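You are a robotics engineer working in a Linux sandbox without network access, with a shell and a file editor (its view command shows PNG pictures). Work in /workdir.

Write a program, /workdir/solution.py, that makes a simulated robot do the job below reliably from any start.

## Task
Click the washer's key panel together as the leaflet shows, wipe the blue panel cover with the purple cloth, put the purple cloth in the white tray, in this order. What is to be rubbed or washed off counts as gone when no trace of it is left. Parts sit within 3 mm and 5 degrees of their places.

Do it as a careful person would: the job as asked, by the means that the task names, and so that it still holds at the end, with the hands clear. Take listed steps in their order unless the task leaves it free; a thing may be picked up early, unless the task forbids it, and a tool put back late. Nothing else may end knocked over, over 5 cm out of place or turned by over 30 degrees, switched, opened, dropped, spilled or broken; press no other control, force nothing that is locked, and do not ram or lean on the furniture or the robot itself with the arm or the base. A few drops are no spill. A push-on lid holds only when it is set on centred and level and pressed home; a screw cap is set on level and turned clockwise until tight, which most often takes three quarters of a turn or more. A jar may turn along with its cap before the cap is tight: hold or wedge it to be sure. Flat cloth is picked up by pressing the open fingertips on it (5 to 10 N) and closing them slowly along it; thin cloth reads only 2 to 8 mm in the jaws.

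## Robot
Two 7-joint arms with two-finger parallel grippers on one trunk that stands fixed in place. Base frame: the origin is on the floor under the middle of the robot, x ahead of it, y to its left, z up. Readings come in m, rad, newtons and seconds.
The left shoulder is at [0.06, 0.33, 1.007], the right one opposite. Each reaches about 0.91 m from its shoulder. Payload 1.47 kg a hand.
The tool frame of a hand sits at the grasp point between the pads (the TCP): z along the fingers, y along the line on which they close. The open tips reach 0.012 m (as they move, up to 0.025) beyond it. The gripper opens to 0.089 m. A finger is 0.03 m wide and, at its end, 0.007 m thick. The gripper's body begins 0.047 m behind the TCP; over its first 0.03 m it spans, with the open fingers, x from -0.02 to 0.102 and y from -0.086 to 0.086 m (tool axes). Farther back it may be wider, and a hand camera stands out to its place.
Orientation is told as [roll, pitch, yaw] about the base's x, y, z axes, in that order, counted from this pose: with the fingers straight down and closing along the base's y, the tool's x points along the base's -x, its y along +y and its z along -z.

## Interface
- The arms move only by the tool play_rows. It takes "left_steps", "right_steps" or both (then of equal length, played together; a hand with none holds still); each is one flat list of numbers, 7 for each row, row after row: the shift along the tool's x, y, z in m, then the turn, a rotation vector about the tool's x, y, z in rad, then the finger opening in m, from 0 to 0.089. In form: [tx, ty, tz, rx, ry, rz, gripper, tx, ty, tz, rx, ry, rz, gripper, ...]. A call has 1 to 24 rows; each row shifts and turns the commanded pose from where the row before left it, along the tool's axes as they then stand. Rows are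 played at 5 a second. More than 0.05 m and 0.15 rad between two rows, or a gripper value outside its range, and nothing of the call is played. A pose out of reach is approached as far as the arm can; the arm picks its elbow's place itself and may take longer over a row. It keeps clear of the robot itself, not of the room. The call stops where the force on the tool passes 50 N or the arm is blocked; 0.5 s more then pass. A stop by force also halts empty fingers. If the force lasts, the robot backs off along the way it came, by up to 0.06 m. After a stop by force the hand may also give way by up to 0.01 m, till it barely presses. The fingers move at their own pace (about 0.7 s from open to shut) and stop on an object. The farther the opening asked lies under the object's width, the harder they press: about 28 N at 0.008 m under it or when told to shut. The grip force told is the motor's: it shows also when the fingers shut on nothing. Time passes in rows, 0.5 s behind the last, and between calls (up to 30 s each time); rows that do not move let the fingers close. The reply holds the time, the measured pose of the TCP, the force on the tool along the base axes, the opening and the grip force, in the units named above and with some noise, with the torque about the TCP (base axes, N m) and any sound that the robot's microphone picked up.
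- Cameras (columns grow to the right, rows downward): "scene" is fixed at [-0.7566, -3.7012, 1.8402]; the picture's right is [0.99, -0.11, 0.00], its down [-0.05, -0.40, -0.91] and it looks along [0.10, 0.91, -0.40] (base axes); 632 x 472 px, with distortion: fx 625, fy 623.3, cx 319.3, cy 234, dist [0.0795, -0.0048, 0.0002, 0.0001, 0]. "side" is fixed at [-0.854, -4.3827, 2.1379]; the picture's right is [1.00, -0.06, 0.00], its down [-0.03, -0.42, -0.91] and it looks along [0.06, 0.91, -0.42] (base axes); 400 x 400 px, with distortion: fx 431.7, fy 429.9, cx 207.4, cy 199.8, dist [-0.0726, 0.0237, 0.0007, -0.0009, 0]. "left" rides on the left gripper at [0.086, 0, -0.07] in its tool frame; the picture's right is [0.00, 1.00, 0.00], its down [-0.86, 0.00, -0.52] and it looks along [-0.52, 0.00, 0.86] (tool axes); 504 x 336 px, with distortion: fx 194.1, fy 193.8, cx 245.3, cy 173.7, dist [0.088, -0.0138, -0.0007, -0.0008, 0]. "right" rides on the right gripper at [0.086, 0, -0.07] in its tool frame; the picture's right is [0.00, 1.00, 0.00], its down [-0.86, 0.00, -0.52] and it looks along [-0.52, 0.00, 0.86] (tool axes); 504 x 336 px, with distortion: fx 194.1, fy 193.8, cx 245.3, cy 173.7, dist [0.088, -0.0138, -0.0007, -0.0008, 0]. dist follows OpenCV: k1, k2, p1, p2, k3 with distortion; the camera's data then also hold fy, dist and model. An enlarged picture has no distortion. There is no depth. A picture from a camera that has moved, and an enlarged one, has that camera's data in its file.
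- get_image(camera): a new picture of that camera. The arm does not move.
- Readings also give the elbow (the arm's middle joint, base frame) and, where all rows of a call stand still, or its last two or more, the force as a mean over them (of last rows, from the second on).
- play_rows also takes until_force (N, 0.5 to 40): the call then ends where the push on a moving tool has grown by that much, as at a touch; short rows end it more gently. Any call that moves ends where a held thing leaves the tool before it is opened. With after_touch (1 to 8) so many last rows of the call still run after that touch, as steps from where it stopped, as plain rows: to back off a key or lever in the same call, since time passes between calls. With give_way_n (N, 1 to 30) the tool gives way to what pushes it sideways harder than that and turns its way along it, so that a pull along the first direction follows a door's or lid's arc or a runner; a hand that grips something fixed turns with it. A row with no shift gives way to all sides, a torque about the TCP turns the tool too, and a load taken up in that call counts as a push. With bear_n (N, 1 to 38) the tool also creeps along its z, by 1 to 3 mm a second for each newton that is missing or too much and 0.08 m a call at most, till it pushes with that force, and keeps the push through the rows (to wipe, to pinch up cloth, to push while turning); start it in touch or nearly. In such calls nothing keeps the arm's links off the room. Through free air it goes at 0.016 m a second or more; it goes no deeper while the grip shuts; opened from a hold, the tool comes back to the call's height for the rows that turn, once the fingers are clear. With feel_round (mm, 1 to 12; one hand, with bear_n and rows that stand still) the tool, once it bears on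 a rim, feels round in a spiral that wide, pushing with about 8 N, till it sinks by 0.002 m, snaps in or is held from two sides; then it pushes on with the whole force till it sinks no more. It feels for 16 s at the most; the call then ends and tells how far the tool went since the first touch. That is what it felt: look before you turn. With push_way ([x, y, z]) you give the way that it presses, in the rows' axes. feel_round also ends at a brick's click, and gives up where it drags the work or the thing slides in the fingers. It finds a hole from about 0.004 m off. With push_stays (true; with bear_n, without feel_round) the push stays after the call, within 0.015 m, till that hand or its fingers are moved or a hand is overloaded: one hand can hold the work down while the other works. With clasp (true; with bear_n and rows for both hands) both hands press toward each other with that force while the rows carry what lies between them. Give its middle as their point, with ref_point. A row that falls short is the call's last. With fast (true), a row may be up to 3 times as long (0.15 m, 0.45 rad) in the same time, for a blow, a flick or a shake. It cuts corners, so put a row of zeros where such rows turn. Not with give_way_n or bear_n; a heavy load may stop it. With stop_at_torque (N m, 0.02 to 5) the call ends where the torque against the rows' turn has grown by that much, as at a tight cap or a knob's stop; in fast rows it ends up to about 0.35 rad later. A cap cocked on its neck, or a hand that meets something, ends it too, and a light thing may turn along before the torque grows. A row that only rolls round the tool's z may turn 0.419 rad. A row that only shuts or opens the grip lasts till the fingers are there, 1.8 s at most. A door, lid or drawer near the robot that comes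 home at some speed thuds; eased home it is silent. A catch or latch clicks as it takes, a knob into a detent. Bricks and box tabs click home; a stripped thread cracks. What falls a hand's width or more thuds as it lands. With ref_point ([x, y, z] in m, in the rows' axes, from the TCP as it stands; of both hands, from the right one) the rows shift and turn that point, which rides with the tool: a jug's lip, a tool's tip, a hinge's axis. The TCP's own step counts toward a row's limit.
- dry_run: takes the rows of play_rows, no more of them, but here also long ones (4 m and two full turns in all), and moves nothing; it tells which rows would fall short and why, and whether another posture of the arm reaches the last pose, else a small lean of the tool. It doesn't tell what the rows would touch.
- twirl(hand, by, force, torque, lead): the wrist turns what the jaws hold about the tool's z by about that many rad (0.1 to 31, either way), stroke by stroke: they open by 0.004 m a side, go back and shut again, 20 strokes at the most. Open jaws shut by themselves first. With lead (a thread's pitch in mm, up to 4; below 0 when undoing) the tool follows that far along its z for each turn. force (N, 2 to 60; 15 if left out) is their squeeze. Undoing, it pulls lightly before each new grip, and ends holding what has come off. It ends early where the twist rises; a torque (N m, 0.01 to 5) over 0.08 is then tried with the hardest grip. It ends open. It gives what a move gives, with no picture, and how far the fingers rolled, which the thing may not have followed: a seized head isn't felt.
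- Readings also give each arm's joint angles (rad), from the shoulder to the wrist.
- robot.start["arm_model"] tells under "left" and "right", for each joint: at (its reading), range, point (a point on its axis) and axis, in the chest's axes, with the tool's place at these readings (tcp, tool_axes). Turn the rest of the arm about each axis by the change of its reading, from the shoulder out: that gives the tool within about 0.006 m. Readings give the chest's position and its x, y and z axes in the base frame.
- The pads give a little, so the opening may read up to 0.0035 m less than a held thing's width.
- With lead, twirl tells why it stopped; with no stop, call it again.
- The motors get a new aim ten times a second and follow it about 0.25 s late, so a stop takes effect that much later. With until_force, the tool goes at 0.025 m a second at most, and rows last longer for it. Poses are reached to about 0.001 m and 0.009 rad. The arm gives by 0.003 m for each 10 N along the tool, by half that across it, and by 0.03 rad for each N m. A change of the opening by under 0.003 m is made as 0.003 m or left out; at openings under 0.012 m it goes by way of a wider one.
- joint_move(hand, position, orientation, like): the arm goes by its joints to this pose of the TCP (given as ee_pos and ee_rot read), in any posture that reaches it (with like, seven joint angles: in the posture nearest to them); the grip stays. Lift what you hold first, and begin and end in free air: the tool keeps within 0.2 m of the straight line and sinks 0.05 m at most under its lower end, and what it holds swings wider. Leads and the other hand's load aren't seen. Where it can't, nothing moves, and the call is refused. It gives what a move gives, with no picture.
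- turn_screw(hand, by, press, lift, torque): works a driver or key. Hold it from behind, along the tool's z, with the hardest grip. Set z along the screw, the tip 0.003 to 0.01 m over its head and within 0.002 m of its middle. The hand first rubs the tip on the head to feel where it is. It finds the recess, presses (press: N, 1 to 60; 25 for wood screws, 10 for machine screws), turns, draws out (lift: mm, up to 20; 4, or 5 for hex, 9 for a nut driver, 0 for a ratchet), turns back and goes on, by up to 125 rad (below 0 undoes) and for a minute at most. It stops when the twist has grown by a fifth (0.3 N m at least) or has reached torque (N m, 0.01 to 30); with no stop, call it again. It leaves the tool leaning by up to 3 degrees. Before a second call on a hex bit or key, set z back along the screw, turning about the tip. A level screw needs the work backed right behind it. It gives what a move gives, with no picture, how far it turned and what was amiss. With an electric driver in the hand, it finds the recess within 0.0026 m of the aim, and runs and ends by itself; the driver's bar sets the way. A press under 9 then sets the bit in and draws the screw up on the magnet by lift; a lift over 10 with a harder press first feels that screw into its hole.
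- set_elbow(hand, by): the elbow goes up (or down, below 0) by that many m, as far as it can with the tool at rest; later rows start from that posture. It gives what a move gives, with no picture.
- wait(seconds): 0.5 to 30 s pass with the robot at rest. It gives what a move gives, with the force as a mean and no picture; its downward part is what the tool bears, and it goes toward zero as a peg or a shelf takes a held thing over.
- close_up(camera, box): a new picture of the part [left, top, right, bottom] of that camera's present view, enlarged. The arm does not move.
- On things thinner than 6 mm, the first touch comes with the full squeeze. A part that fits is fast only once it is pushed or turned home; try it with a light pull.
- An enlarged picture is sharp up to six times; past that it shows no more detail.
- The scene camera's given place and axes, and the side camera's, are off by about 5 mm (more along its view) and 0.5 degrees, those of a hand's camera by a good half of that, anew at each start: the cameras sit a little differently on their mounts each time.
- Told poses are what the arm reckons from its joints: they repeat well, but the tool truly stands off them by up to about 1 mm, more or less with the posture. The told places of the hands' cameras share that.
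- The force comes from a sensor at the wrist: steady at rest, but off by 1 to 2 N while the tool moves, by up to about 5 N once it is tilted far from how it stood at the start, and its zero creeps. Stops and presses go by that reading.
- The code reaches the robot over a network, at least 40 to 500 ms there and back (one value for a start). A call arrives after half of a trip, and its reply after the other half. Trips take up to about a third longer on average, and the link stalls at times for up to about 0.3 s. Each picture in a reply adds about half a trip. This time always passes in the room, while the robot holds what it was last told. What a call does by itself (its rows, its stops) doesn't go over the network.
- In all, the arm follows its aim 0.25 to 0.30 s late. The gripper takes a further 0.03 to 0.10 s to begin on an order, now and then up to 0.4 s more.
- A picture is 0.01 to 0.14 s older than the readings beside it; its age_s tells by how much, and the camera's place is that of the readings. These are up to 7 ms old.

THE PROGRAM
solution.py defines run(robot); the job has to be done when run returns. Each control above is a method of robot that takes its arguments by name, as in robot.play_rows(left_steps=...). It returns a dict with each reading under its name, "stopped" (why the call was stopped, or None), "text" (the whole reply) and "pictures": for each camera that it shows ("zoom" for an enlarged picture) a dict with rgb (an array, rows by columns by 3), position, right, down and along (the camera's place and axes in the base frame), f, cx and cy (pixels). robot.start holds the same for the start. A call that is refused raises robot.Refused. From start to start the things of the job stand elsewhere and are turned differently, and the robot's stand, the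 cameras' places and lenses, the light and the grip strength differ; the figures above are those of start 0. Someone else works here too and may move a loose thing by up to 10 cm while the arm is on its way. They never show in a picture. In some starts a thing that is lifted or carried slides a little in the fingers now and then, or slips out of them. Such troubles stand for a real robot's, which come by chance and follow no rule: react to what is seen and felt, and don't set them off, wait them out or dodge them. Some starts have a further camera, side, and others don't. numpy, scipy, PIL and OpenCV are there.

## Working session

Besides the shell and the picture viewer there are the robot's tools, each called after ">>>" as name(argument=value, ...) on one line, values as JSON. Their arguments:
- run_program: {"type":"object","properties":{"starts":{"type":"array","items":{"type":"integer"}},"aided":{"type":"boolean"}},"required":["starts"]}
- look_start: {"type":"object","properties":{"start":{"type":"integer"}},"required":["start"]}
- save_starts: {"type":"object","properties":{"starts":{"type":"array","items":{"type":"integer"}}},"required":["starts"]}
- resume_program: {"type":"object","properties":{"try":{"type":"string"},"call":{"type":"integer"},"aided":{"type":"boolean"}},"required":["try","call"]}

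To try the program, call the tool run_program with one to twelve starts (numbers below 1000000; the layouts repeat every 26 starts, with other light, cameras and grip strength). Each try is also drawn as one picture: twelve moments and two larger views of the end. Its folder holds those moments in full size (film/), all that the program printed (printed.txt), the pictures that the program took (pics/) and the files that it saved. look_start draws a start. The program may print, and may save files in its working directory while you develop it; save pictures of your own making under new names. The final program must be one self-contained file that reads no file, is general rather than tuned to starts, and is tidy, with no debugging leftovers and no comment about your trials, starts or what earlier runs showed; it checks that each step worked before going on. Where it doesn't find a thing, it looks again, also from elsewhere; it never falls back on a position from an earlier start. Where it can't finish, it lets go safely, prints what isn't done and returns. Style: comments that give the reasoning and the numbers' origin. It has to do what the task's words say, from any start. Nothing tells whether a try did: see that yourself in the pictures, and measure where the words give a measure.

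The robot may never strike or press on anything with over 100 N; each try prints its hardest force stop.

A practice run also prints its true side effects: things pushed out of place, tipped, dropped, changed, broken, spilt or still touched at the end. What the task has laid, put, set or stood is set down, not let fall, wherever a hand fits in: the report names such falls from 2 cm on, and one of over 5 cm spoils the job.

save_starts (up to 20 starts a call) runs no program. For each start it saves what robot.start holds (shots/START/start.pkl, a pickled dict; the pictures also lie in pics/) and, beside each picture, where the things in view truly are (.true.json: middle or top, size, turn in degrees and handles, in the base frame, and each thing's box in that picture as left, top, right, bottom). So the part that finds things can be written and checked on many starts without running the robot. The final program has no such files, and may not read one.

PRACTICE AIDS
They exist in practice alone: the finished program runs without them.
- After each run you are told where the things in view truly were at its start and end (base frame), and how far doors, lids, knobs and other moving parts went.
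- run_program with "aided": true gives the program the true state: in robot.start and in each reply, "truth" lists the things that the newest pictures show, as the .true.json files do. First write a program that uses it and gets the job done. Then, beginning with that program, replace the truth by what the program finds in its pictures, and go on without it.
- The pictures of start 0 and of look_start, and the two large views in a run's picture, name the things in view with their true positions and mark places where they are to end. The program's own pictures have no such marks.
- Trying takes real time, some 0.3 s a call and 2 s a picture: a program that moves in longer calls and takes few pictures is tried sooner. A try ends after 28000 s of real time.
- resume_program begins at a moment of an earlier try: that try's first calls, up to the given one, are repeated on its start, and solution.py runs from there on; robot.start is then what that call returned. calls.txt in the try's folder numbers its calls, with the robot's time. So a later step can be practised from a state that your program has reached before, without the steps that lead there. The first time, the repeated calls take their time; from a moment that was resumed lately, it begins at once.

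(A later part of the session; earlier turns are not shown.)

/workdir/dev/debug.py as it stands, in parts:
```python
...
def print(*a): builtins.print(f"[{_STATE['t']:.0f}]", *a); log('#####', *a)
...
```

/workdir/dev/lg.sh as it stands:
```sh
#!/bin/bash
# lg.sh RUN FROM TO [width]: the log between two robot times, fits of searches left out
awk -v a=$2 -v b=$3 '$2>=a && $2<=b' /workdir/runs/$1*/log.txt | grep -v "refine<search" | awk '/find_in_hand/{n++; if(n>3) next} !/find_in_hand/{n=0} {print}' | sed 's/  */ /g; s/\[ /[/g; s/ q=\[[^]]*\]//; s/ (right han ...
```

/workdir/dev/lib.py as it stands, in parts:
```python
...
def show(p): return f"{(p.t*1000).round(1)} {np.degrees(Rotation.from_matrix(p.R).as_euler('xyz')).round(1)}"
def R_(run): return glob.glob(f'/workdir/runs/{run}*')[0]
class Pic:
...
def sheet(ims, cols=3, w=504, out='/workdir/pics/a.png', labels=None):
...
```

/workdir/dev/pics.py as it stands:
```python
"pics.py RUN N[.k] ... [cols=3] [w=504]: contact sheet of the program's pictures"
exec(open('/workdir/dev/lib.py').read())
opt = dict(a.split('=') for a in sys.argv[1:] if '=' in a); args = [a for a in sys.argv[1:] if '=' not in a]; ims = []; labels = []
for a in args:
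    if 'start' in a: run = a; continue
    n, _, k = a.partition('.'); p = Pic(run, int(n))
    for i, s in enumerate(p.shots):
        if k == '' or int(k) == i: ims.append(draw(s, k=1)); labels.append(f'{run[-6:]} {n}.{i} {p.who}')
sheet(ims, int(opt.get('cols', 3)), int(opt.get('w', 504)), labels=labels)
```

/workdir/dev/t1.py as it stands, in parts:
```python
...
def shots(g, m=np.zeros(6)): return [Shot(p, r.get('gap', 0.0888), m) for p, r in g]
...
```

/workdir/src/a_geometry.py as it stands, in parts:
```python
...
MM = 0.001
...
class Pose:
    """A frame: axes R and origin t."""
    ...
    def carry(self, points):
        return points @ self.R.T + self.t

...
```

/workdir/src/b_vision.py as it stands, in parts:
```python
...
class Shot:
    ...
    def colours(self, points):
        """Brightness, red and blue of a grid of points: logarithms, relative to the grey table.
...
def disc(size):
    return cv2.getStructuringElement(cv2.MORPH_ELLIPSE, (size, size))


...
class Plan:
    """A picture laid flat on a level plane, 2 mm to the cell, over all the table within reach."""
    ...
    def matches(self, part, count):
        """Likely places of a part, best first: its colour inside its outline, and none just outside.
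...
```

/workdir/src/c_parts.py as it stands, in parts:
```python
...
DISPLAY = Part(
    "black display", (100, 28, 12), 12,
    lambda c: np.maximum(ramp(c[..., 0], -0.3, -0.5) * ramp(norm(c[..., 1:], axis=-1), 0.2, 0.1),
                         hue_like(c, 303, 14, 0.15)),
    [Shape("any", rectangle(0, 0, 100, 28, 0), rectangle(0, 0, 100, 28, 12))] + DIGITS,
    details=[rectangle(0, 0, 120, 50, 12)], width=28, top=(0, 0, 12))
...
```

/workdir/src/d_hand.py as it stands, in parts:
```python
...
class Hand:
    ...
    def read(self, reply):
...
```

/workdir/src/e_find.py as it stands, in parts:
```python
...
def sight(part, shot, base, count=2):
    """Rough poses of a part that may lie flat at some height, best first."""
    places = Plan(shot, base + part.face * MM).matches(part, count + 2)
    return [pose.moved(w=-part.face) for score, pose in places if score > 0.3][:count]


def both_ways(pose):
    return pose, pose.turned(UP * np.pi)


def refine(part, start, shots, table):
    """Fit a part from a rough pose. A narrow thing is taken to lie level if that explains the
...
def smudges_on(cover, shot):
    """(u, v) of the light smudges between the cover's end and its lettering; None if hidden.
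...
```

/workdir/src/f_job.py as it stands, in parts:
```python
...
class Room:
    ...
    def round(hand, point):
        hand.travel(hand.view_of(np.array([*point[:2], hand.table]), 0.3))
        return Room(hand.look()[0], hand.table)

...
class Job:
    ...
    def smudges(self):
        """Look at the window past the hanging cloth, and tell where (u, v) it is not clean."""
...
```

```bash
cd /workdir && python dev/pics.py 035_start65 136 139 141 144 146 035_start65 150 cols=3 w=504; dev/lg.sh 035_start57 1100 1420 190 | grep -v "fit other" | grep -v "bear<wipe" | grep -v "L wipe<" | head -70
```

```text
 554 1137.5 L rise<wipe n=8 p=[752. 152.7 910. ] a=[-65.5 24.9 -0.1] d=[0.4 0.7 2.5] gap=6.9 F=[-0.8 0. -0.5] e=0.32
 555 1139.7 L travel<smudges n=7 p=[676.3 183. 891.2] a=[-90.1 26.2 -0.2] d=[-0.1 -0.1 1.5] gap=6.4 F=[-0.1 0. -0.7] e=0.36
 557 1139.7 PIC 105 left smudges<wipe [(332, 504)]
 558 1142.5 L travel<smudges n=6 p=[762. 272.5 890.3] a=[-90.4 26.1 -0.2] d=[0.1 -0.1 0.6] gap=6.4 F=[-0.2 0.4 -0.7] e=0.37
 560 1142.5 PIC 106 left smudges<wipe [(332, 504)]
 561 1145.4 L travel<smudges n=7 p=[641.5 183.2 890. ] a=[-90.3 26. 0. ] d=[0.1 -0.1 0.3] gap=6.4 F=[-0.5 0.3 -1. ] e=0.35
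 563 1145.4 PIC 107 left smudges<wipe [(332, 504)]
 565 1152.8 L touch<wipe n=15 p=[763.3 151.1 821.2] a=[-65.3 25.1 0.2] d=[0. 0. 0.] gap=6.4 F=[-0.8 0. 1.8] e=0.32 stopped in row 10
 579 1199.8 L rise<wipe n=8 p=[752.1 152.9 907.6] a=[-65.4 24.8 -0.1] d=[0.5 0.9 2.5] gap=6.4 F=[-0.5 0.4 -0.8] e=0.32
 580 1201.9 L travel<smudges n=7 p=[677.2 183.3 891.5] a=[-90.1 25.9 -0.1] d=[0.8 0.2 1.8] gap=6.4 F=[-0.2 0.2 -0.9] e=0.36
 582 1201.9 PIC 108 left smudges<wipe [(332, 504)]
 583 1204.7 L travel<smudges n=6 p=[762.3 272.8 890.6] a=[-90.2 26.3 -0.2] d=[0.4 0.2 0.9] gap=6.4 F=[-0.5 0.6 -0.8] e=0.37
 585 1204.7 PIC 109 left smudges<wipe [(332, 504)]
 586 1207.3 L travel<smudges n=1 p=[731.8 251.4 888.7] a=[-90.3 25.8 -0.1] d=[-0.1 1. -1.3] gap=6.4 F=[0.1 0.4 -0.8] e=0.37
 587 1210.1 L travel<smudges n=4 p=[731.8 250. 889.8] a=[-90.3 25.8 -0.1] d=[-0.1 -0.4 -0.2] gap=36.3 F=[0.1 0.4 -0.5] e=0.37
 587 1210.1 ##### STAGED DROP cloth 64 [731.8 250. 889.8] [179.9 -25.8 -90.3]
 588 1212.0 L travel<smudges n=4 p=[731.8 250.1 889.8] a=[-90.3 25.9 -0.1] d=[-0.1 -0.3 -0.2] gap=0.0 F=[0.2 0.3 -0.5] e=0.37
 588 1212.0 ##### the purple cloth slipped out of the fingers
 589 1215.8 L travel<survey n=15 p=[582.5 79.6 954.9] a=[-0.1 31.1 0.1] d=[-0.6 -0.4 -0.4] gap=88.8 F=[-1.4 -0.4 -0.1] e=0.29
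 590 1215.8 PIC 110 left survey<leads []
 591 1218.7 L travel<find_cloth n=8 p=[674.2 250.4 918.2] a=[-0.3 26. 0.2] d=[0.4 0.1 0.3] gap=88.8 F=[-1. -0.4 0.2] e=0.31
 592 1218.7 PIC 111 left find_cloth<take_cloth []
 593 1222.5 L travel<take_cloth n=11 p=[692.2 244. 820.3] a=[-14.9 0.1 0.1] d=[0.1 -0.2 -0.1] gap=60.0 F=[0.3 -0.2 0.2] e=0.31
 594 1227.1 L touch<pinch n=25 p=[692.5 243.9 770.9] a=[-14.9 0.2 0.2] d=[0. 0. 0.] gap=60.0 F=[0.4 0.1 2.2] e=0.31 stopped in row 19
 595 1229.0 L pinch<take_cloth n=6 p=[693. 244.3 769. ] a=[-14.9 0.4 0.3] d=[0.5 0.4 -1.9] gap=60.7 F=[-1.1 0.2 7.1] e=0.30
 596 1234.6 L pinch<take_cloth n=23 p=[695.7 258.6 773.3] a=[-13.9 0.1 0.9] d=[3.2 14.7 2.4] gap=13.6 F=[2.1 13.6 6.1] e=0.31
 597 1236.8 L rise<pinch n=7 p=[691.9 244.6 794. ] a=[-15. -0. 0.] d=[-1.8 -14.2 1.5] gap=11.5 F=[0.3 0.1 -0.2] e=0.31
 597 1236.8 ##### the left arm cannot get where it should
 598 1239.0 L withdraw<insist n=7 p=[691.9 244.8 829.6] a=[-15. 0.1 0. ] d=[0. 0.2 0. ] gap=11.5 F=[-0.1 -0.2 -0.1] e=0.31
 599 1241.6 L travel<survey n=9 p=[583.4 80. 955.3] a=[0.2 30.8 -0. ] d=[0.3 0. 0. ] gap=88.8 F=[-1.2 -0.3 -0.1] e=0.29
 600 1241.6 PIC 112 left survey<leads []
 601 1244.3 L travel<find_cloth n=7 p=[657. 222.2 917.4] a=[-0.1 26.1 0. ] d=[0.6 0.3 -0.5] gap=88.8 F=[-1.1 -0.3 -0.1] e=0.31
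 602 1244.3 PIC 113 left find_cloth<take_cloth []
 603 1248.2 L travel<take_cloth n=11 p=[676.1 219.7 820.8] a=[-15.1 0.2 0. ] d=[0. -0.3 0.4] gap=60.0 F=[0.2 -0.5 -0.1] e=0.30
 604 1252.8 L touch<pinch n=25 p=[676.6 220. 771.4] a=[-15.1 0.2 0. ] d=[0. 0. 0.] gap=60.0 F=[0.5 -0.1 0.9] e=0.30 stopped in row 19
 605 1254.7 L pinch<take_cloth n=6 p=[677.5 219.9 768.2] a=[-15.1 0.4 -0. ] d=[0.9 -0.1 -3.2] gap=60.5 F=[-1.7 0.3 6.7] e=0.30
 606 1260.7 L pinch<take_cloth n=23 p=[678.9 219.3 773.5] a=[-15.2 0.4 -0.1] d=[2.3 -0.7 2.1] gap=11.5 F=[0. -0.1 6.9] e=0.30
 607 1262.9 L rise<pinch n=7 p=[676.5 219.9 792.7] a=[-15.3 0.4 -0.1] d=[-0.5 0.3 -0.1] gap=11.3 F=[0. -0.1 0.2] e=0.30
 608 1265.5 L rise<pinch n=9 p=[676.9 219.6 908.3] a=[-14.8 0.1 -0.2] d=[0.2 -0.2 0.5] gap=11.3 F=[-0.2 -0.2 -0.3] e=0.30
 610 1272.7 L touch<wipe n=15 p=[762.9 151.7 820.6] a=[-65.5 24.6 0.1] d=[0. 0. 0.] gap=10.8 F=[-0.3 0.4 0.8] e=0.34 stopped in row 10
 624 1319.8 L rise<wipe n=8 p=[751.5 153.2 912. ] a=[-65.2 25.2 -0.1] d=[-0. 1.1 3.1] gap=10.8 F=[-0.2 0. -0.5] e=0.34
 625 1322.0 L travel<smudges n=7 p=[676.3 182.5 891. ] a=[-90.2 26.2 0.1] d=[-0.1 -0.6 1.3] gap=10.8 F=[0.2 0.7 -0.3] e=0.38
 627 1322.0 PIC 114 left smudges<wipe [(332, 504)]
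 628 1324.8 L travel<smudges n=6 p=[761.6 272.6 890.2] a=[-90.3 25.9 -0.2] d=[-0.3 -0. 0.5] gap=10.8 F=[0.2 0.1 -0.6] e=0.38
 630 1324.8 PIC 115 left smudges<wipe [(332, 504)]
 631 1327.8 L travel<smudges n=7 p=[641.1 183.7 889.9] a=[-90.3 25.9 -0.1] d=[-0.3 0.4 0.2] gap=10.8 F=[0. 0.5 -0.8] e=0.38
 633 1327.8 PIC 116 left smudges<wipe [(332, 504)]
 635 1335.6 L touch<wipe n=15 p=[762.9 151.3 820.1] a=[-65.3 25.1 -0.1] d=[0. 0. 0.] gap=10.8 F=[-0.6 0.1 1. ] e=0.34 stopped in row 11
 649 1382.4 L rise<wipe n=8 p=[752.6 152.3 909. ] a=[-65. 24.9 0.1] d=[1.1 0.2 2.4] gap=10.8 F=[-0.5 0.1 -0.7] e=0.34
 650 1384.6 L travel<smudges n=7 p=[676.4 182.8 890.8] a=[-90.4 25.9 0.2] d=[0. -0.3 1.1] gap=10.8 F=[0.5 0.3 -0.7] e=0.38
 652 1384.6 PIC 117 left smudges<wipe [(332, 504)]
 653 1387.3 L travel<smudges n=6 p=[762.3 272.6 889.6] a=[-90.3 26. 0.2] d=[0.4 -0. -0.1] gap=10.8 F=[0.1 0.1 -0.5] e=0.38
 655 1387.3 PIC 118 left smudges<wipe [(332, 504)]
 656 1390.3 L travel<smudges n=7 p=[641.1 183.6 890.5] a=[-90.4 25.9 -0.2] d=[-0.3 0.3 0.8] gap=10.8 F=[0.1 0.4 -0.7] e=0.38
 658 1390.3 PIC 119 left smudges<wipe [(332, 504)]
 660 1397.9 L touch<wipe n=15 p=[762.9 151.8 818.8] a=[-65.2 25.1 -0.2] d=[0. 0. 0.] gap=10.8 F=[-0.1 0.4 1.1] e=0.34 stopped in row 12
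```

View /workdir/pics/a.png

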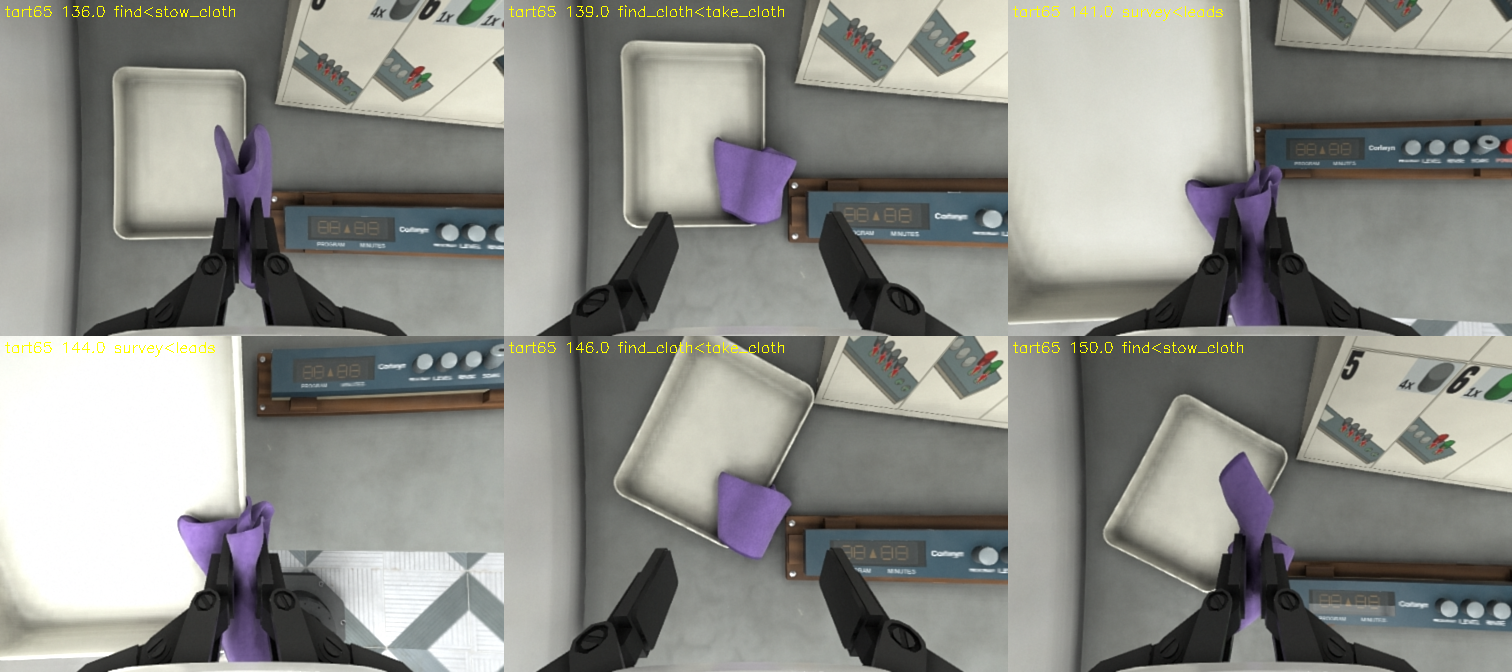

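```bash
cd /workdir && grep -E "PIC .*smudges" runs/035_start57/log.txt | tail -4;  python dev/pics.py 035_start57 105.0 106.0 107.0 107.1 116.1 119.1 122.1 125.1 121.1 cols=3 w=504; for r in runs/03[45]_*; do echo $r $(grep -c "touch<wipe" $r/log.txt) $(grep -c "PIC.*smudges" $r/log.txt); done
```

```text
 683 1453.1 PIC 122 left smudges<wipe [(332, 504)]
 702 1510.8 PIC 123 left smudges<wipe [(332, 504)]
 705 1513.6 PIC 124 left smudges<wipe [(332, 504)]
 708 1516.6 PIC 125 left smudges<wipe [(332, 504)]
runs/034_start46 1 3
runs/034_start50 1 3
runs/034_start52 1 3
runs/034_start53 1 3
runs/034_start54 1 3
runs/034_start55 1 3
runs/035_start56 0 0
runs/035_start57 6 17
runs/035_start58 0 0
runs/035_start59 0 0
runs/035_start60 0 0
runs/035_start61 2 2
runs/035_start62 1 3
runs/035_start63 1 3
runs/035_start64 0 0
runs/035_start65 1 3
```

View /workdir/pics/a.png

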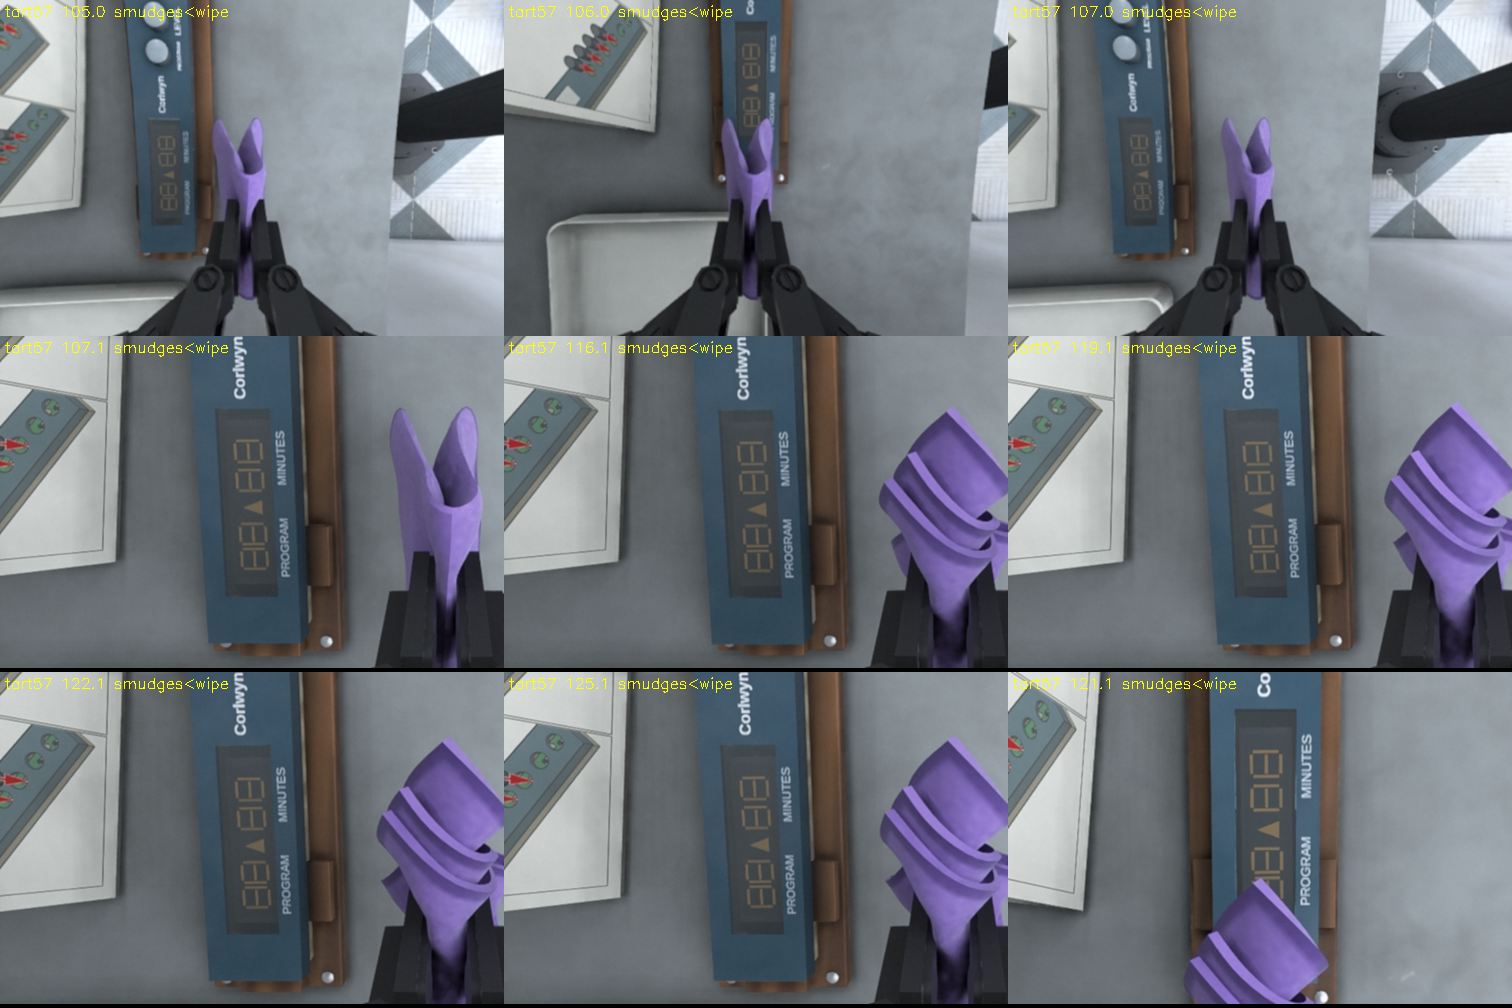

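```bash
cd /workdir && cat > dev/t27.py <<'EOF'
exec(open('/workdir/dev/capset.py').read())
ims, labels = [], []
for run in ('035_start57', '034_start46', '035_start62', '035_start65', '034_start53'):
    log = open(R_(run)+'/log.txt').read()
    for n, p, a in re.findall(r'PIC (\d+) left smudges.*\n.*fit other smudges<wipe \[([^\]]*)\] \[([^\]]*)\]', log):
        pic = Pic(run, int(n)); shot = pic.shots[1]
        cover = Pose(Rotation.from_euler('xyz', np.array(a.split(), float), degrees=True).as_matrix(), np.array(p.split(), float)*MM)
        f = smudges_on(cover, shot)
        if f is None: continue
        places = np.stack(np.meshgrid(np.arange(-186, -48, 0.5), np.arange(-16, 25, 0.5), [14]), -1)[:, :, 0]
        light, red, blue = np.moveaxis(shot.colours(cover.carry(places*MM)), -1, 0)
        grey = (light - 0.9 * np.maximum(abs(red - blue) - 0.1, 0)).astype(np.float32)
        small, broad = (cv2.morphologyEx(grey, cv2.MORPH_OPEN, disc(size)) for size in (5, 23))
        print(run, n, len(f), f.min(0) if len(f) else '', f.max(0) if len(f) else '', (small-broad).max().round(2))
        im = np.vstack([np.clip(128+200*(grey-np.median(grey)),0,255), np.clip(500*(small-broad),0,255)]).astype(np.uint8)
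        ims.append(cv2.cvtColor(im, cv2.COLOR_GRAY2BGR)); labels.append(f'{run[-2:]}/{n}')
sheet(ims, 3, 500, labels=labels)
EOF
python dev/t27.py
```

```text
035_start57 107 401 [-186.   23.] [-117.5   24.5] 0.4
035_start57 116 171 [-186.    23.5] [-157.    24.5] 0.28
035_start57 119 86 [-186.    23.5] [-171.    24.5] 0.26
035_start57 122 93 [-186.    23.5] [-157.5   24.5] 0.26
035_start57 125 0   0.11
034_start46 77 0   0.13
035_start62 121 0   0.11
035_start65 133 0   0.11
034_start53 74 0   0.1
```

View /workdir/pics/a.png

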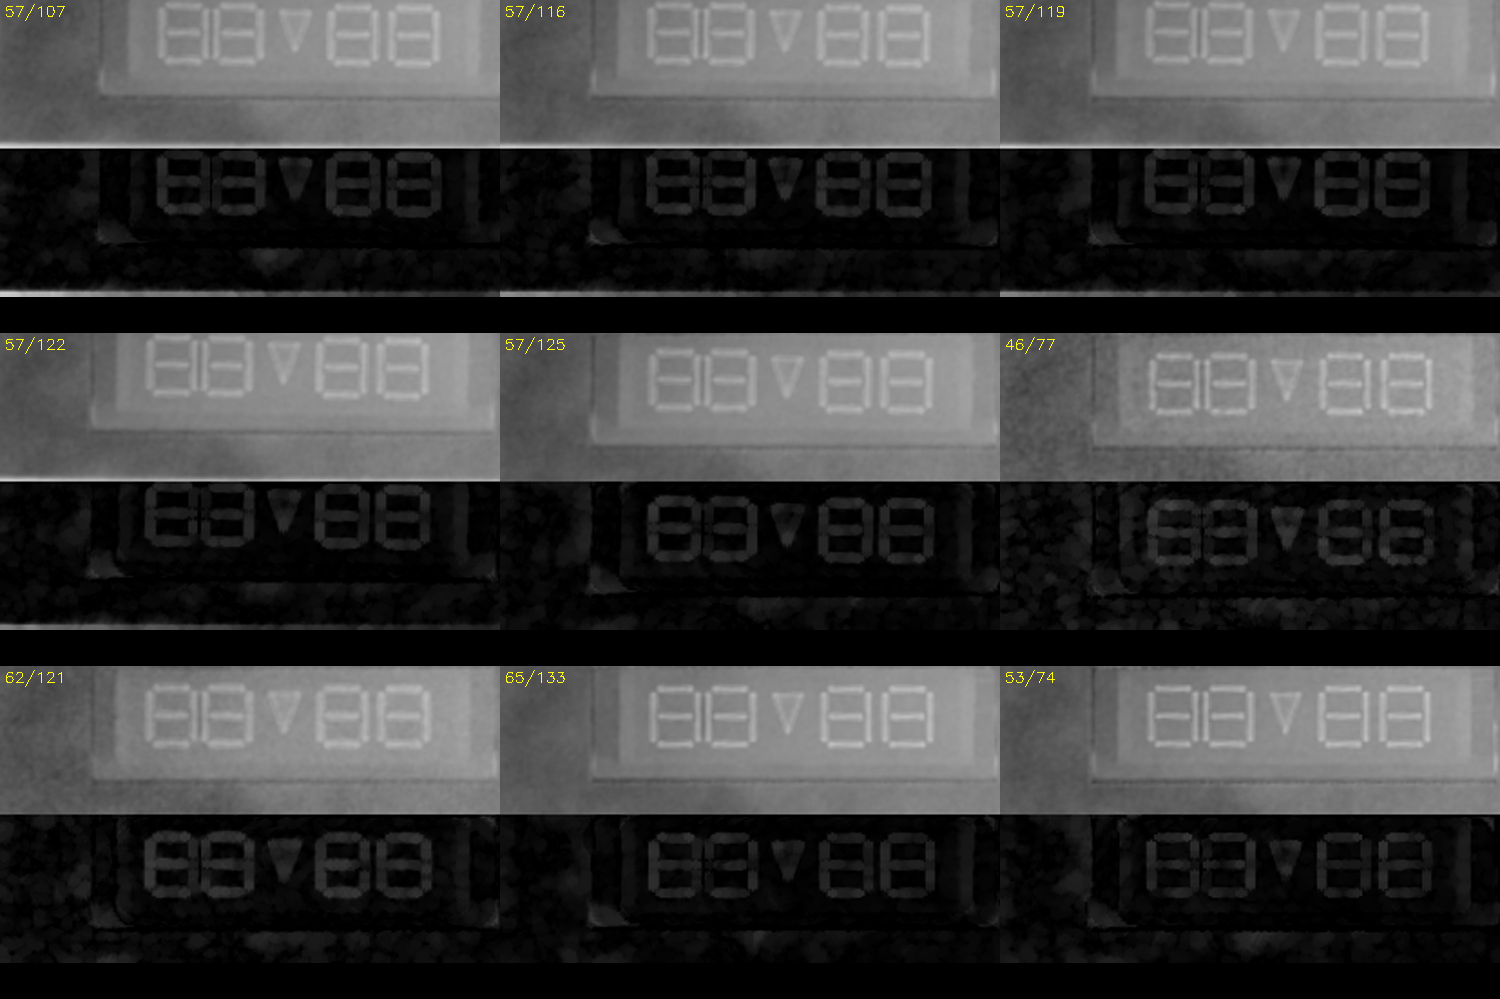

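```bash
cd /workdir && cat runs/035_start59/printed.txt | head -24; grep -E "PIC|STAGED|fit display refine<find|#####" runs/035_start59/log.txt | sed 's/  */ /g' | awk '$2>230 && $2<800' | cut -c1-170 | head -70
```

```text
[0] plan {'board': [8], 'displayR': [10], 'display': [13], 'cover': [11], 'cap': [53, 88], 'cloth': [31]}
[118] STAGED DROP board 8 [756.5  71.4 816.1] [-179.8  -14.9    0. ]
[120]   the green circuit board slipped out of the fingers
[139] Done: the board on its pins
[186] STAGED DROP displayR 10 [ 670.1 -213.3  800.9] [-179.9  -10.1   90.1]
[188]   the black display slipped out of the fingers
[280]   the fingers met something on the way to the black display
[335]   the black display had to be slid clear first
[420]   the fingers met something on the way to the black display
[474]   the black display had to be slid clear first
[689]   the black display is not to be found within the right hand's reach
[778] STAGED DROP display 13 [760.  153.2 820.6] [-178.2  -21.2  -92.1]
[781]   the black display slipped out of the fingers
[816]   the display lay beside its header and had to be slid on
[858] Done: the display on its header
[892] STAGED DROP cover 11 [739.8  78.2 812.3] [179.8 -29.9 -89.2]
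[894]   the blue cover slipped out of the fingers
[961]   the fingers met something on the way to the blue cover
[1015]   the blue cover had to be slid clear first
[1036]   the fingers met something on the way to the blue cover
[1086]   the blue cover had to be slid clear first
[1106]   the fingers met something on the way to the blue cover
[1156]   the blue cover had to be slid clear first
[1176]   the fingers met something on the way to the blue cover
 113 253.7 PIC 31 right find<hand_over_display [(332, 504)]
 116 256.9 PIC 32 right find<hand_over_display [(332, 504)]
 116 256.9 fit display refine<find [ 660.7 -209.6 741.7] [ 1.1 0. -102.6] moved [ -6.9 -14.2 -20.7] [-23.9 8.1 -2.7] share 0.69 lost 0 n 1219
 116 256.9 fit display refine<find [ 660.6 -209.6 741.6] [ 0.6 0. -102.6] moved [-0. 0.1 0.3] [ 0.6 0. -0. ] share 0.69 lost 0 n 1220
 119 263.5 PIC 33 right find<hand_over_display [(332, 504)]
 122 267.2 PIC 34 right find<hand_over_display [(332, 504)]
 122 267.2 fit display refine<find [ 660.8 -209.6 742.1] [ 2.1 0.1 -102.6] moved [-0. 0.2 0.4] [2.1 0.1 0. ] share 0.74 lost 0 n 1289
 122 267.2 fit display refine<find [ 660.5 -209.5 742. ] [ 0.4 0.1 -102.6] moved [-0. 0.1 0.6] [0.4 0.1 0. ] share 0.74 lost 0 n 1279
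 125 279.6 ##### the fingers met something on the way to the black display
 128 286.4 PIC 35 right round<hand_over_display []
 131 290.4 PIC 36 right find<hand_over_display [(332, 504)]
 134 293.9 PIC 37 right find<hand_over_display [(332, 504)]
 134 293.9 fit display refine<find [ 660.8 -209.7 741.8] [ 2. -0. -102.6] moved [ 0.1 0.4 -0.1] [ 2. -0. 0.] share 0.77 lost 0 n 1336
 134 293.9 fit display refine<find [ 660.5 -209.6 741.7] [ 0.5 -0. -102.6] moved [0. 0.1 0.4] [ 0.5 -0. 0. ] share 0.76 lost 0 n 1308
 137 306.4 PIC 38 right round<slide_clear []
 150 335.2 ##### the black display had to be slid clear first
 153 340.1 PIC 39 right round<hand_over_display []
 156 343.9 PIC 40 right find<hand_over_display [(332, 504)]
 159 347.5 PIC 41 right find<hand_over_display [(332, 504)]
 159 347.5 fit display refine<find [ 651.9 -213.3 737.5] [ -15.3 0.2 -102.7] moved [ 5.5 -7.7 -4.2] [-15.3 0.2 -0.1] share 0.13 lost 9 n 230
 161 381.1 PIC 42 right survey<leads []
 164 404.4 PIC 43 right find<hand_over_display [(332, 504)]
 167 408.0 PIC 44 right find<hand_over_display [(332, 504)]
 167 408.0 fit display refine<find [ 629.8 -204.2 741.3] [ 1.8 0.1 -102.7] moved [ 0.1 -0.8 -3.2] [-3.4 3.8 -0.7] share 0.76 lost 0 n 1323
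 167 408.0 fit display refine<find [ 629.5 -204.2 741.3] [ 0.4 0.1 -102.7] moved [-0. 0.1 -0. ] [0.4 0.1 0. ] share 0.75 lost 0 n 1304
 170 419.8 ##### the fingers met something on the way to the black display
 173 426.8 PIC 45 right round<hand_over_display []
 176 430.7 PIC 46 right find<hand_over_display [(332, 504)]
 179 434.4 PIC 47 right find<hand_over_display [(332, 504)]
 179 434.4 fit display refine<find [ 629.8 -204.4 741.3] [ 1.5 -0. -102.9] moved [0.1 0.3 0. ] [ 1.5 -0. -0.2] share 0.75 lost 0 n 1307
 179 434.4 fit display refine<find [ 629.6 -204.3 741.3] [ 0.5 -0. -102.9] moved [-0. 0.1 -0. ] [ 0.5 -0. 0. ] share 0.75 lost 0 n 1297
 182 445.4 PIC 48 right round<slide_clear []
 195 473.9 ##### the black display had to be slid clear first
 198 478.9 PIC 49 right round<hand_over_display []
 201 482.8 PIC 50 right find<hand_over_display [(332, 504)]
 204 486.5 PIC 51 right find<hand_over_display [(332, 504)]
 204 486.5 fit display refine<find [ 631.6 -204.1 750.9] [ 11.5 0.9 -103. ] moved [-0.6 1.9 9.6] [11.5 0.9 -0.1] share 0.13 lost 9 n 221
 206 519.8 PIC 52 right survey<leads []
 209 545.6 PIC 53 right find<hand_over_display [(332, 504)]
 213 551.2 PIC 54 right find<hand_over_display [(332, 504)]
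 213 551.2 fit display refine<find [ 661.2 -207. 731.2] [ 8.1 14.1 -101.9] moved [-0.6 -0.4 7.4] [14.7 10.9 2. ] share 0.36 lost 4 n 638
 217 586.7 PIC 55 right find<hand_over_display [(332, 504)]
 221 592.1 PIC 56 right find<hand_over_display [(332, 504)]
 221 592.1 fit display refine<find [ 665.7 -212.4 742.9] [ -1.4 -0.2 -102.8] moved [-0. 0.8 1. ] [ 3.2 -0.2 -0. ] share 0.35 lost 5 n 614
 221 592.1 fit display refine<find [ 665.9 -212.4 743. ] [ -0.3 -0.1 -102.8] moved [ 0. -0.1 1.6] [-0.3 -0.1 -0. ] share 0.35 lost 5 n 614
 224 616.0 PIC 57 right survey<leads []
 227 627.4 PIC 58 right find<hand_over_display [(332, 504)]
 231 632.9 PIC 59 right find<hand_over_display [(332, 504)]
 231 632.9 fit display refine<find [ 657.6 -223. 732.5] [-9.3 16.5 75.6] moved [-1.9 0.9 10. ] [-15.5 7.5 -1.4] share 0.22 lost 7 n 385
 234 649.4 PIC 60 right survey<leads []
 236 658.9 PIC 61 right survey<leads []
 238 670.5 PIC 62 right survey<leads []
 242 686.2 PIC 63 right find<hand_over_display [(332, 504)]
 245 689.4 PIC 64 right find<hand_over_display [(332, 504)]
 245 689.4 fit display refine<find [726.6 107.8 794.2] [ 82. 42. -92.5] moved [ 3.1 14.2 -5.6] [ 48.2 36.9 -23.7] share 0.18 lost 9 n 319
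 245 689.4 ##### the black display is not to be found within the right hand's reach
 247 703.6 PIC 65 right round<hand_over_display []
 250 707.3 PIC 66 right find<hand_over_display [(332, 504)]
 253 710.8 PIC 67 right find<hand_over_display [(332, 504)]
 253 710.8 fit display refine<find [ 630.6 -204.2 748.9] [ 5.1 -0. -102.8] moved [-0.4 1. 7.5] [ 5.1 -0. 0. ] share 0.15 lost 9 n 256
 256 715.1 PIC 68 right find<hand_over_display [(332, 504)]
 259 718.6 PIC 69 right find<hand_over_display [(332, 504)]
 259 718.6 fit display refine<find [ 658.9 -210.9 742. ] [ 3.1 -0.1 -102.8] moved [ 0. 0.3 -0.3] [ 3.1 -0.1 0. ] share 0.75 lost 0 n 1295
 259 718.6 fit display refine<find [ 658.3 -210.8 741.7] [ 0.3 -0.1 -102.8] moved [0. 0.1 0.3] [ 0.3 -0.1 0. ] share 0.73 lost 0 n 1271
 272 752.9 PIC 70 left measure_header<fit_display [(332, 504)]
 275 756.8 PIC 71 left find<see_display [(332, 504)]
 278 760.0 PIC 72 left find<see_display [(332, 504)]
 278 760.0 fit display refine<find [671.2 39.1 741.2] [ 1.1 -0.3 -89.6] moved [ 0.9 1.2 -0.1] [ 1.1 -0.3 0.2] share 0.73 lost 0 n 1266
 278 760.0 fit display refine<find [671.1 39.2 741.2] [ 0.3 -0.1 -89.6] moved [0. 0.1 1. ] [ 0.3 -0.1 0. ] share 0.71 lost 0 n 1233
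 285 773.9 PIC 73 left lower_into_seat<fit_display [(332, 504)]
```

```bash
cd /workdir && python dev/pics.py 035_start59 34.0 34.1 44.0 52.0 54.1 56.1 57.0 59.1 69.1 cols=3 w=504;  dev/lg.sh 035_start59 268 282 200; dev/lg.sh 035_start59 410 420 200
```

```text
 123 275.9 R travel<hand_over_display n=14 p=[661.5 -205.3 831.3] a=[77.3 10.2 -0. ] d=[0. -0.1 -0.1] gap=45.1 F=[0.1 -0.3 0. ] e=-0.39
 124 277.6 R take<pick_up n=4 p=[661.6 -205.6 795. ] a=[77.4 9.7 -0.1] d=[0.1 -0.4 0. ] gap=45.1 F=[0. -0.3 0.1] e=-0.39
 125 279.6 R touch<take n=6 p=[662. -204.5 782.4] a=[77.4 9.7 0.1] d=[0. 0. 0.] gap=45.1 F=[0. -0.5 1. ] e=-0.39 stopped in row 6 
 125 279.6 ##### the fingers met something on the way to the black display
 168 416.0 R travel<hand_over_display n=14 p=[630.6 -200.1 831.2] a=[77.2 10.1 0. ] d=[0.1 -0.3 -0.2] gap=44.8 F=[0.4 -0.5 0.4] e=-0.40
 169 417.8 R take<pick_up n=4 p=[629.9 -199.2 794.6] a=[77.2 10.1 0. ] d=[-0.6 0.6 0.3] gap=44.8 F=[0. -0.5 0. ] e=-0.40
 170 419.8 R touch<take n=6 p=[631.1 -199.9 782.3] a=[77.2 10.1 0.1] d=[0. 0. 0.] gap=44.8 F=[0.1 -0.2 0.9] e=-0.40 stopped in row 5 
 170 419.8 ##### the fingers met something on the way to the black display
```

View /workdir/pics/a.png

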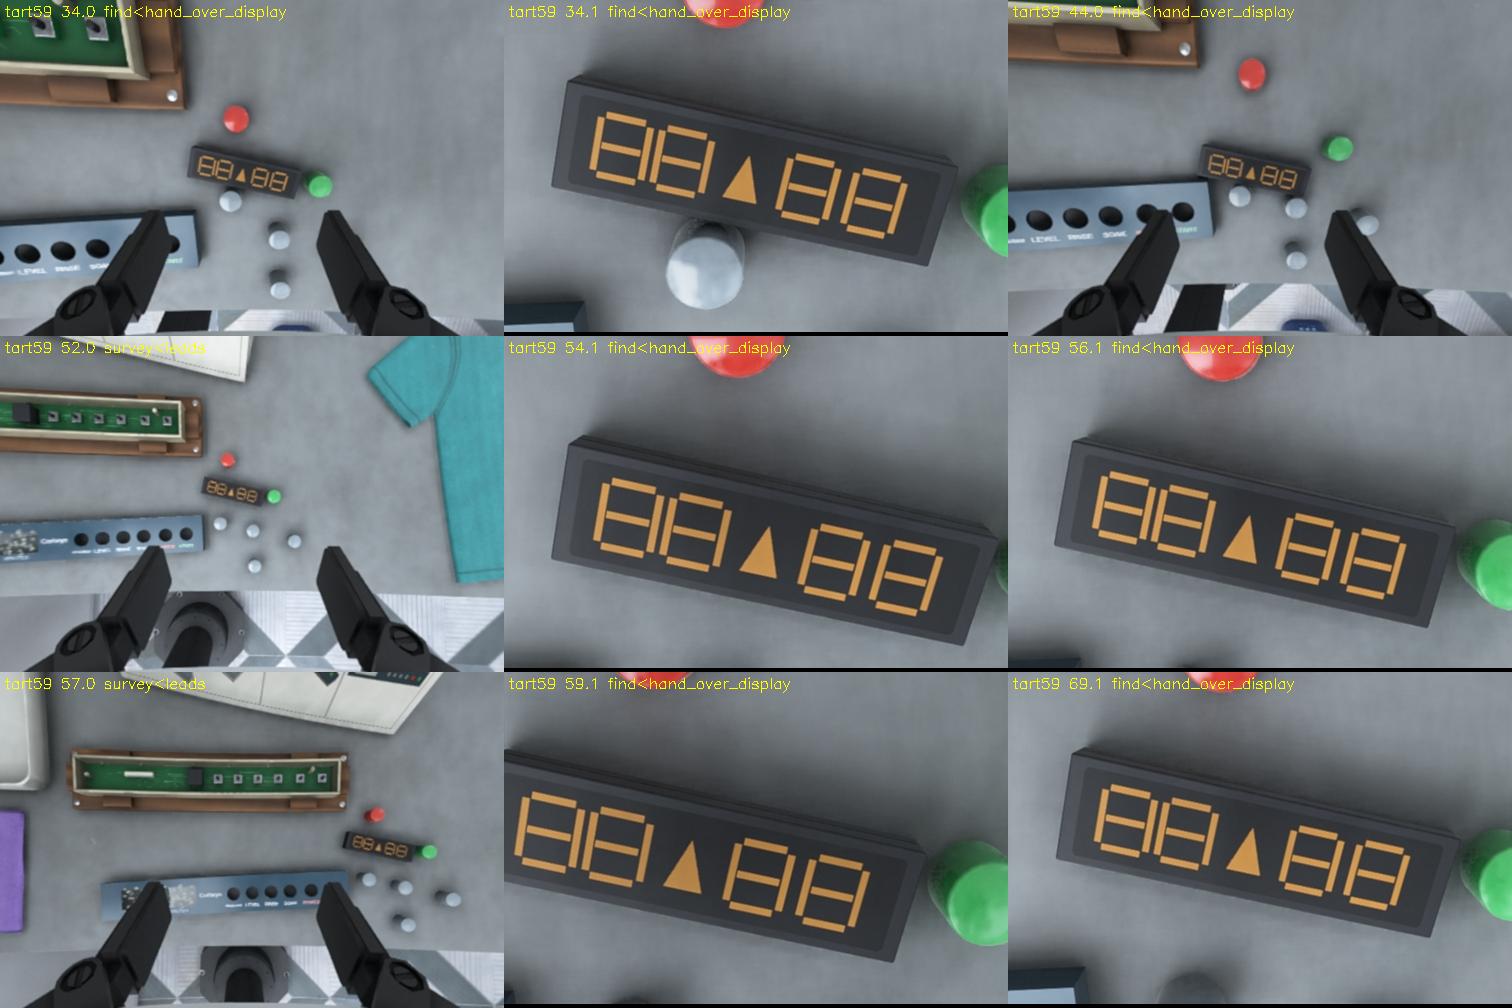

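```bash
cd /workdir && cat > dev/t28.py <<'EOF'
exec(open('/workdir/dev/lib.py').read())
run='035_start59'
for ns in ((52,), (54,53), (56,55), (57,), (59,58), (60,), (61,), (62,)):
    pics = [Pic(run, n) for n in ns]; shots = sum((p.shots for p in pics), []); t = time.time()
    print(ns, [(round(s,2), show(p)) for s, p in Plan(shots[0], pics[0].table + .012).matches(DISPLAY, 3)])
    for rough in sight(DISPLAY, shots[0], pics[0].table):
        for st in both_ways(rough):
            f = refine(DISPLAY, st, shots, pics[0].table); print('    ', show(f.pose), round(f.share, 2), f.lost, f.count)
EOF
python dev/t28.py
cat > dev/t29.py <<'EOF'
exec(open('/workdir/dev/lib.py').read())
ims=[]
for run, n in (('035_start59',52),('035_start59',54),('035_start59',57),('035_start60',36),('035_start60',41),('035_start60',35)):
    p = Pic(run, n); pl = Plan(p.shots[0], p.table+.012)
    im = (DISPLAY.colour(pl.colours)*200+55*pl.seen).astype(np.uint8)[::-1, ::-1][100:, 200:480]
    ims.append(cv2.cvtColor(np.ascontiguousarray(im), cv2.COLOR_GRAY2BGR))
sheet(ims, 3, 500)
EOF
python dev/t29.py
```

```text
(52,) [(np.float64(0.57), '[ 660.  -212.   753.4] [ 0.   0.  73.3]'), (np.float64(0.27), '[734.   68.  753.4] [ 0.   0.  91.7]'), (np.float64(0.25), '[ 490.  -162.   753.4] [ 0.   0.  91.7]')]
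     [ 660.3 -208.8  733.9] [ 0.   0.  77.1] 0.47 5 207
     [ 660.2 -209.4  735.6] [   0.     0.  -102.9] 0.5 3 221
(54, 53) [(np.float64(0.58), '[ 664.  -214.   753.4] [ 0.   0.  82.5]'), (np.float64(0.22), '[ 644.  -260.   753.4] [ 0.  0. 55.]')]
     [ 656.5 -209.9  740.4] [35.8 -4.2 79.4] 0.17 8 300
     [ 658.9 -210.8  741.6] [-15.9   0.4 -96.4] 0.3 5 527
(56, 55) [(np.float64(0.58), '[ 664.  -212.   753.4] [ 0.   0.  82.5]')]
     [ 661.3 -207.9  740.6] [ 5.4  6.1 84.8] 0.22 8 392
     [ 660.2 -210.9  741.6] [ -9.8   0.5 -96.3] 0.3 6 513
(57,) [(np.float64(0.6), '[804.  280.  753.4] [0. 0. 0.]'), (np.float64(0.58), '[854.  280.  753.4] [0. 0. 0.]'), (np.float64(0.46), '[ 658.  -206.   753.4] [ 0.   0.  82.5]')]
     [801.3 275.4 746.2] [2.1 2.5 1.4] 0.19 9 84
     [801.3 275.4 746.2] [  -2.1   -2.5 -178.6] 0.19 9 84
     [859.1 284.9 735.6] [-4.7 -0.1 -0.3] 0.15 9 65
     [858.5 284.1 736.3] [  4.    0.  179.8] 0.14 9 60
(59, 58) [(np.float64(0.59), '[ 664.  -214.   753.4] [ 0.   0.  82.5]')]
     [ 657.6 -211.4  736.7] [32.  10.4 80.6] 0.19 9 334
     [ 658.8 -210.8  741.3] [-16.7   0.9 -96.3] 0.33 5 552
(60,) [(np.float64(0.5), '[ 668.  -214.   753.4] [ 0.   0.  73.3]'), (np.float64(0.28), '[800.  -60.  753.4] [ 0.   0.  91.7]'), (np.float64(0.25), '[800.   52.  753.4] [ 0.   0.  91.7]')]
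     [ 665.7 -211.2  741.3] [ 8.  -0.9 77.2] 0.36 3 159
     [ 665.7 -211.2  741.6] [  -9.5    1.  -102.9] 0.38 1 169
(61,) [(np.float64(0.52), '[ 662.  -212.   753.4] [ 0.   0.  82.5]'), (np.float64(0.32), '[ 760.  -124.   753.4] [0. 0. 0.]')]
     [ 663.4 -206.6  735.8] [ 1.3 -0.7 81. ] 0.25 8 111
     [ 664.  -203.4  732.3] [  0.    0.  -99.1] 0.38 4 168
     [ 757.  -125.2  741.3] [5.7 4.6 3.5] 0.28 8 125
     [ 755.1 -126.4  742.5] [  -4.    -2.1 -179. ] 0.27 9 118
(62,) [(np.float64(0.58), '[ 656.  -200.   753.4] [ 0.   0.  73.3]'), (np.float64(0.47), '[736.  120.  753.4] [ 0.   0.  91.7]'), (np.float64(0.42), '[736.   70.  753.4] [ 0.   0.  91.7]')]
     [ 657.7 -208.2  735.2] [ 1.7 -1.5 71.2] 0.27 7 117
     [ 656.3 -204.8  737. ] [  -4.9    3.8 -109. ] 0.26 7 116
     [720.3 116.6 771.8] [ 2.4  0.3 89.4] 0.24 9 105
     [720.6 116.3 773.3] [  9.4  -0.5 -90.7] 0.26 9 113
```

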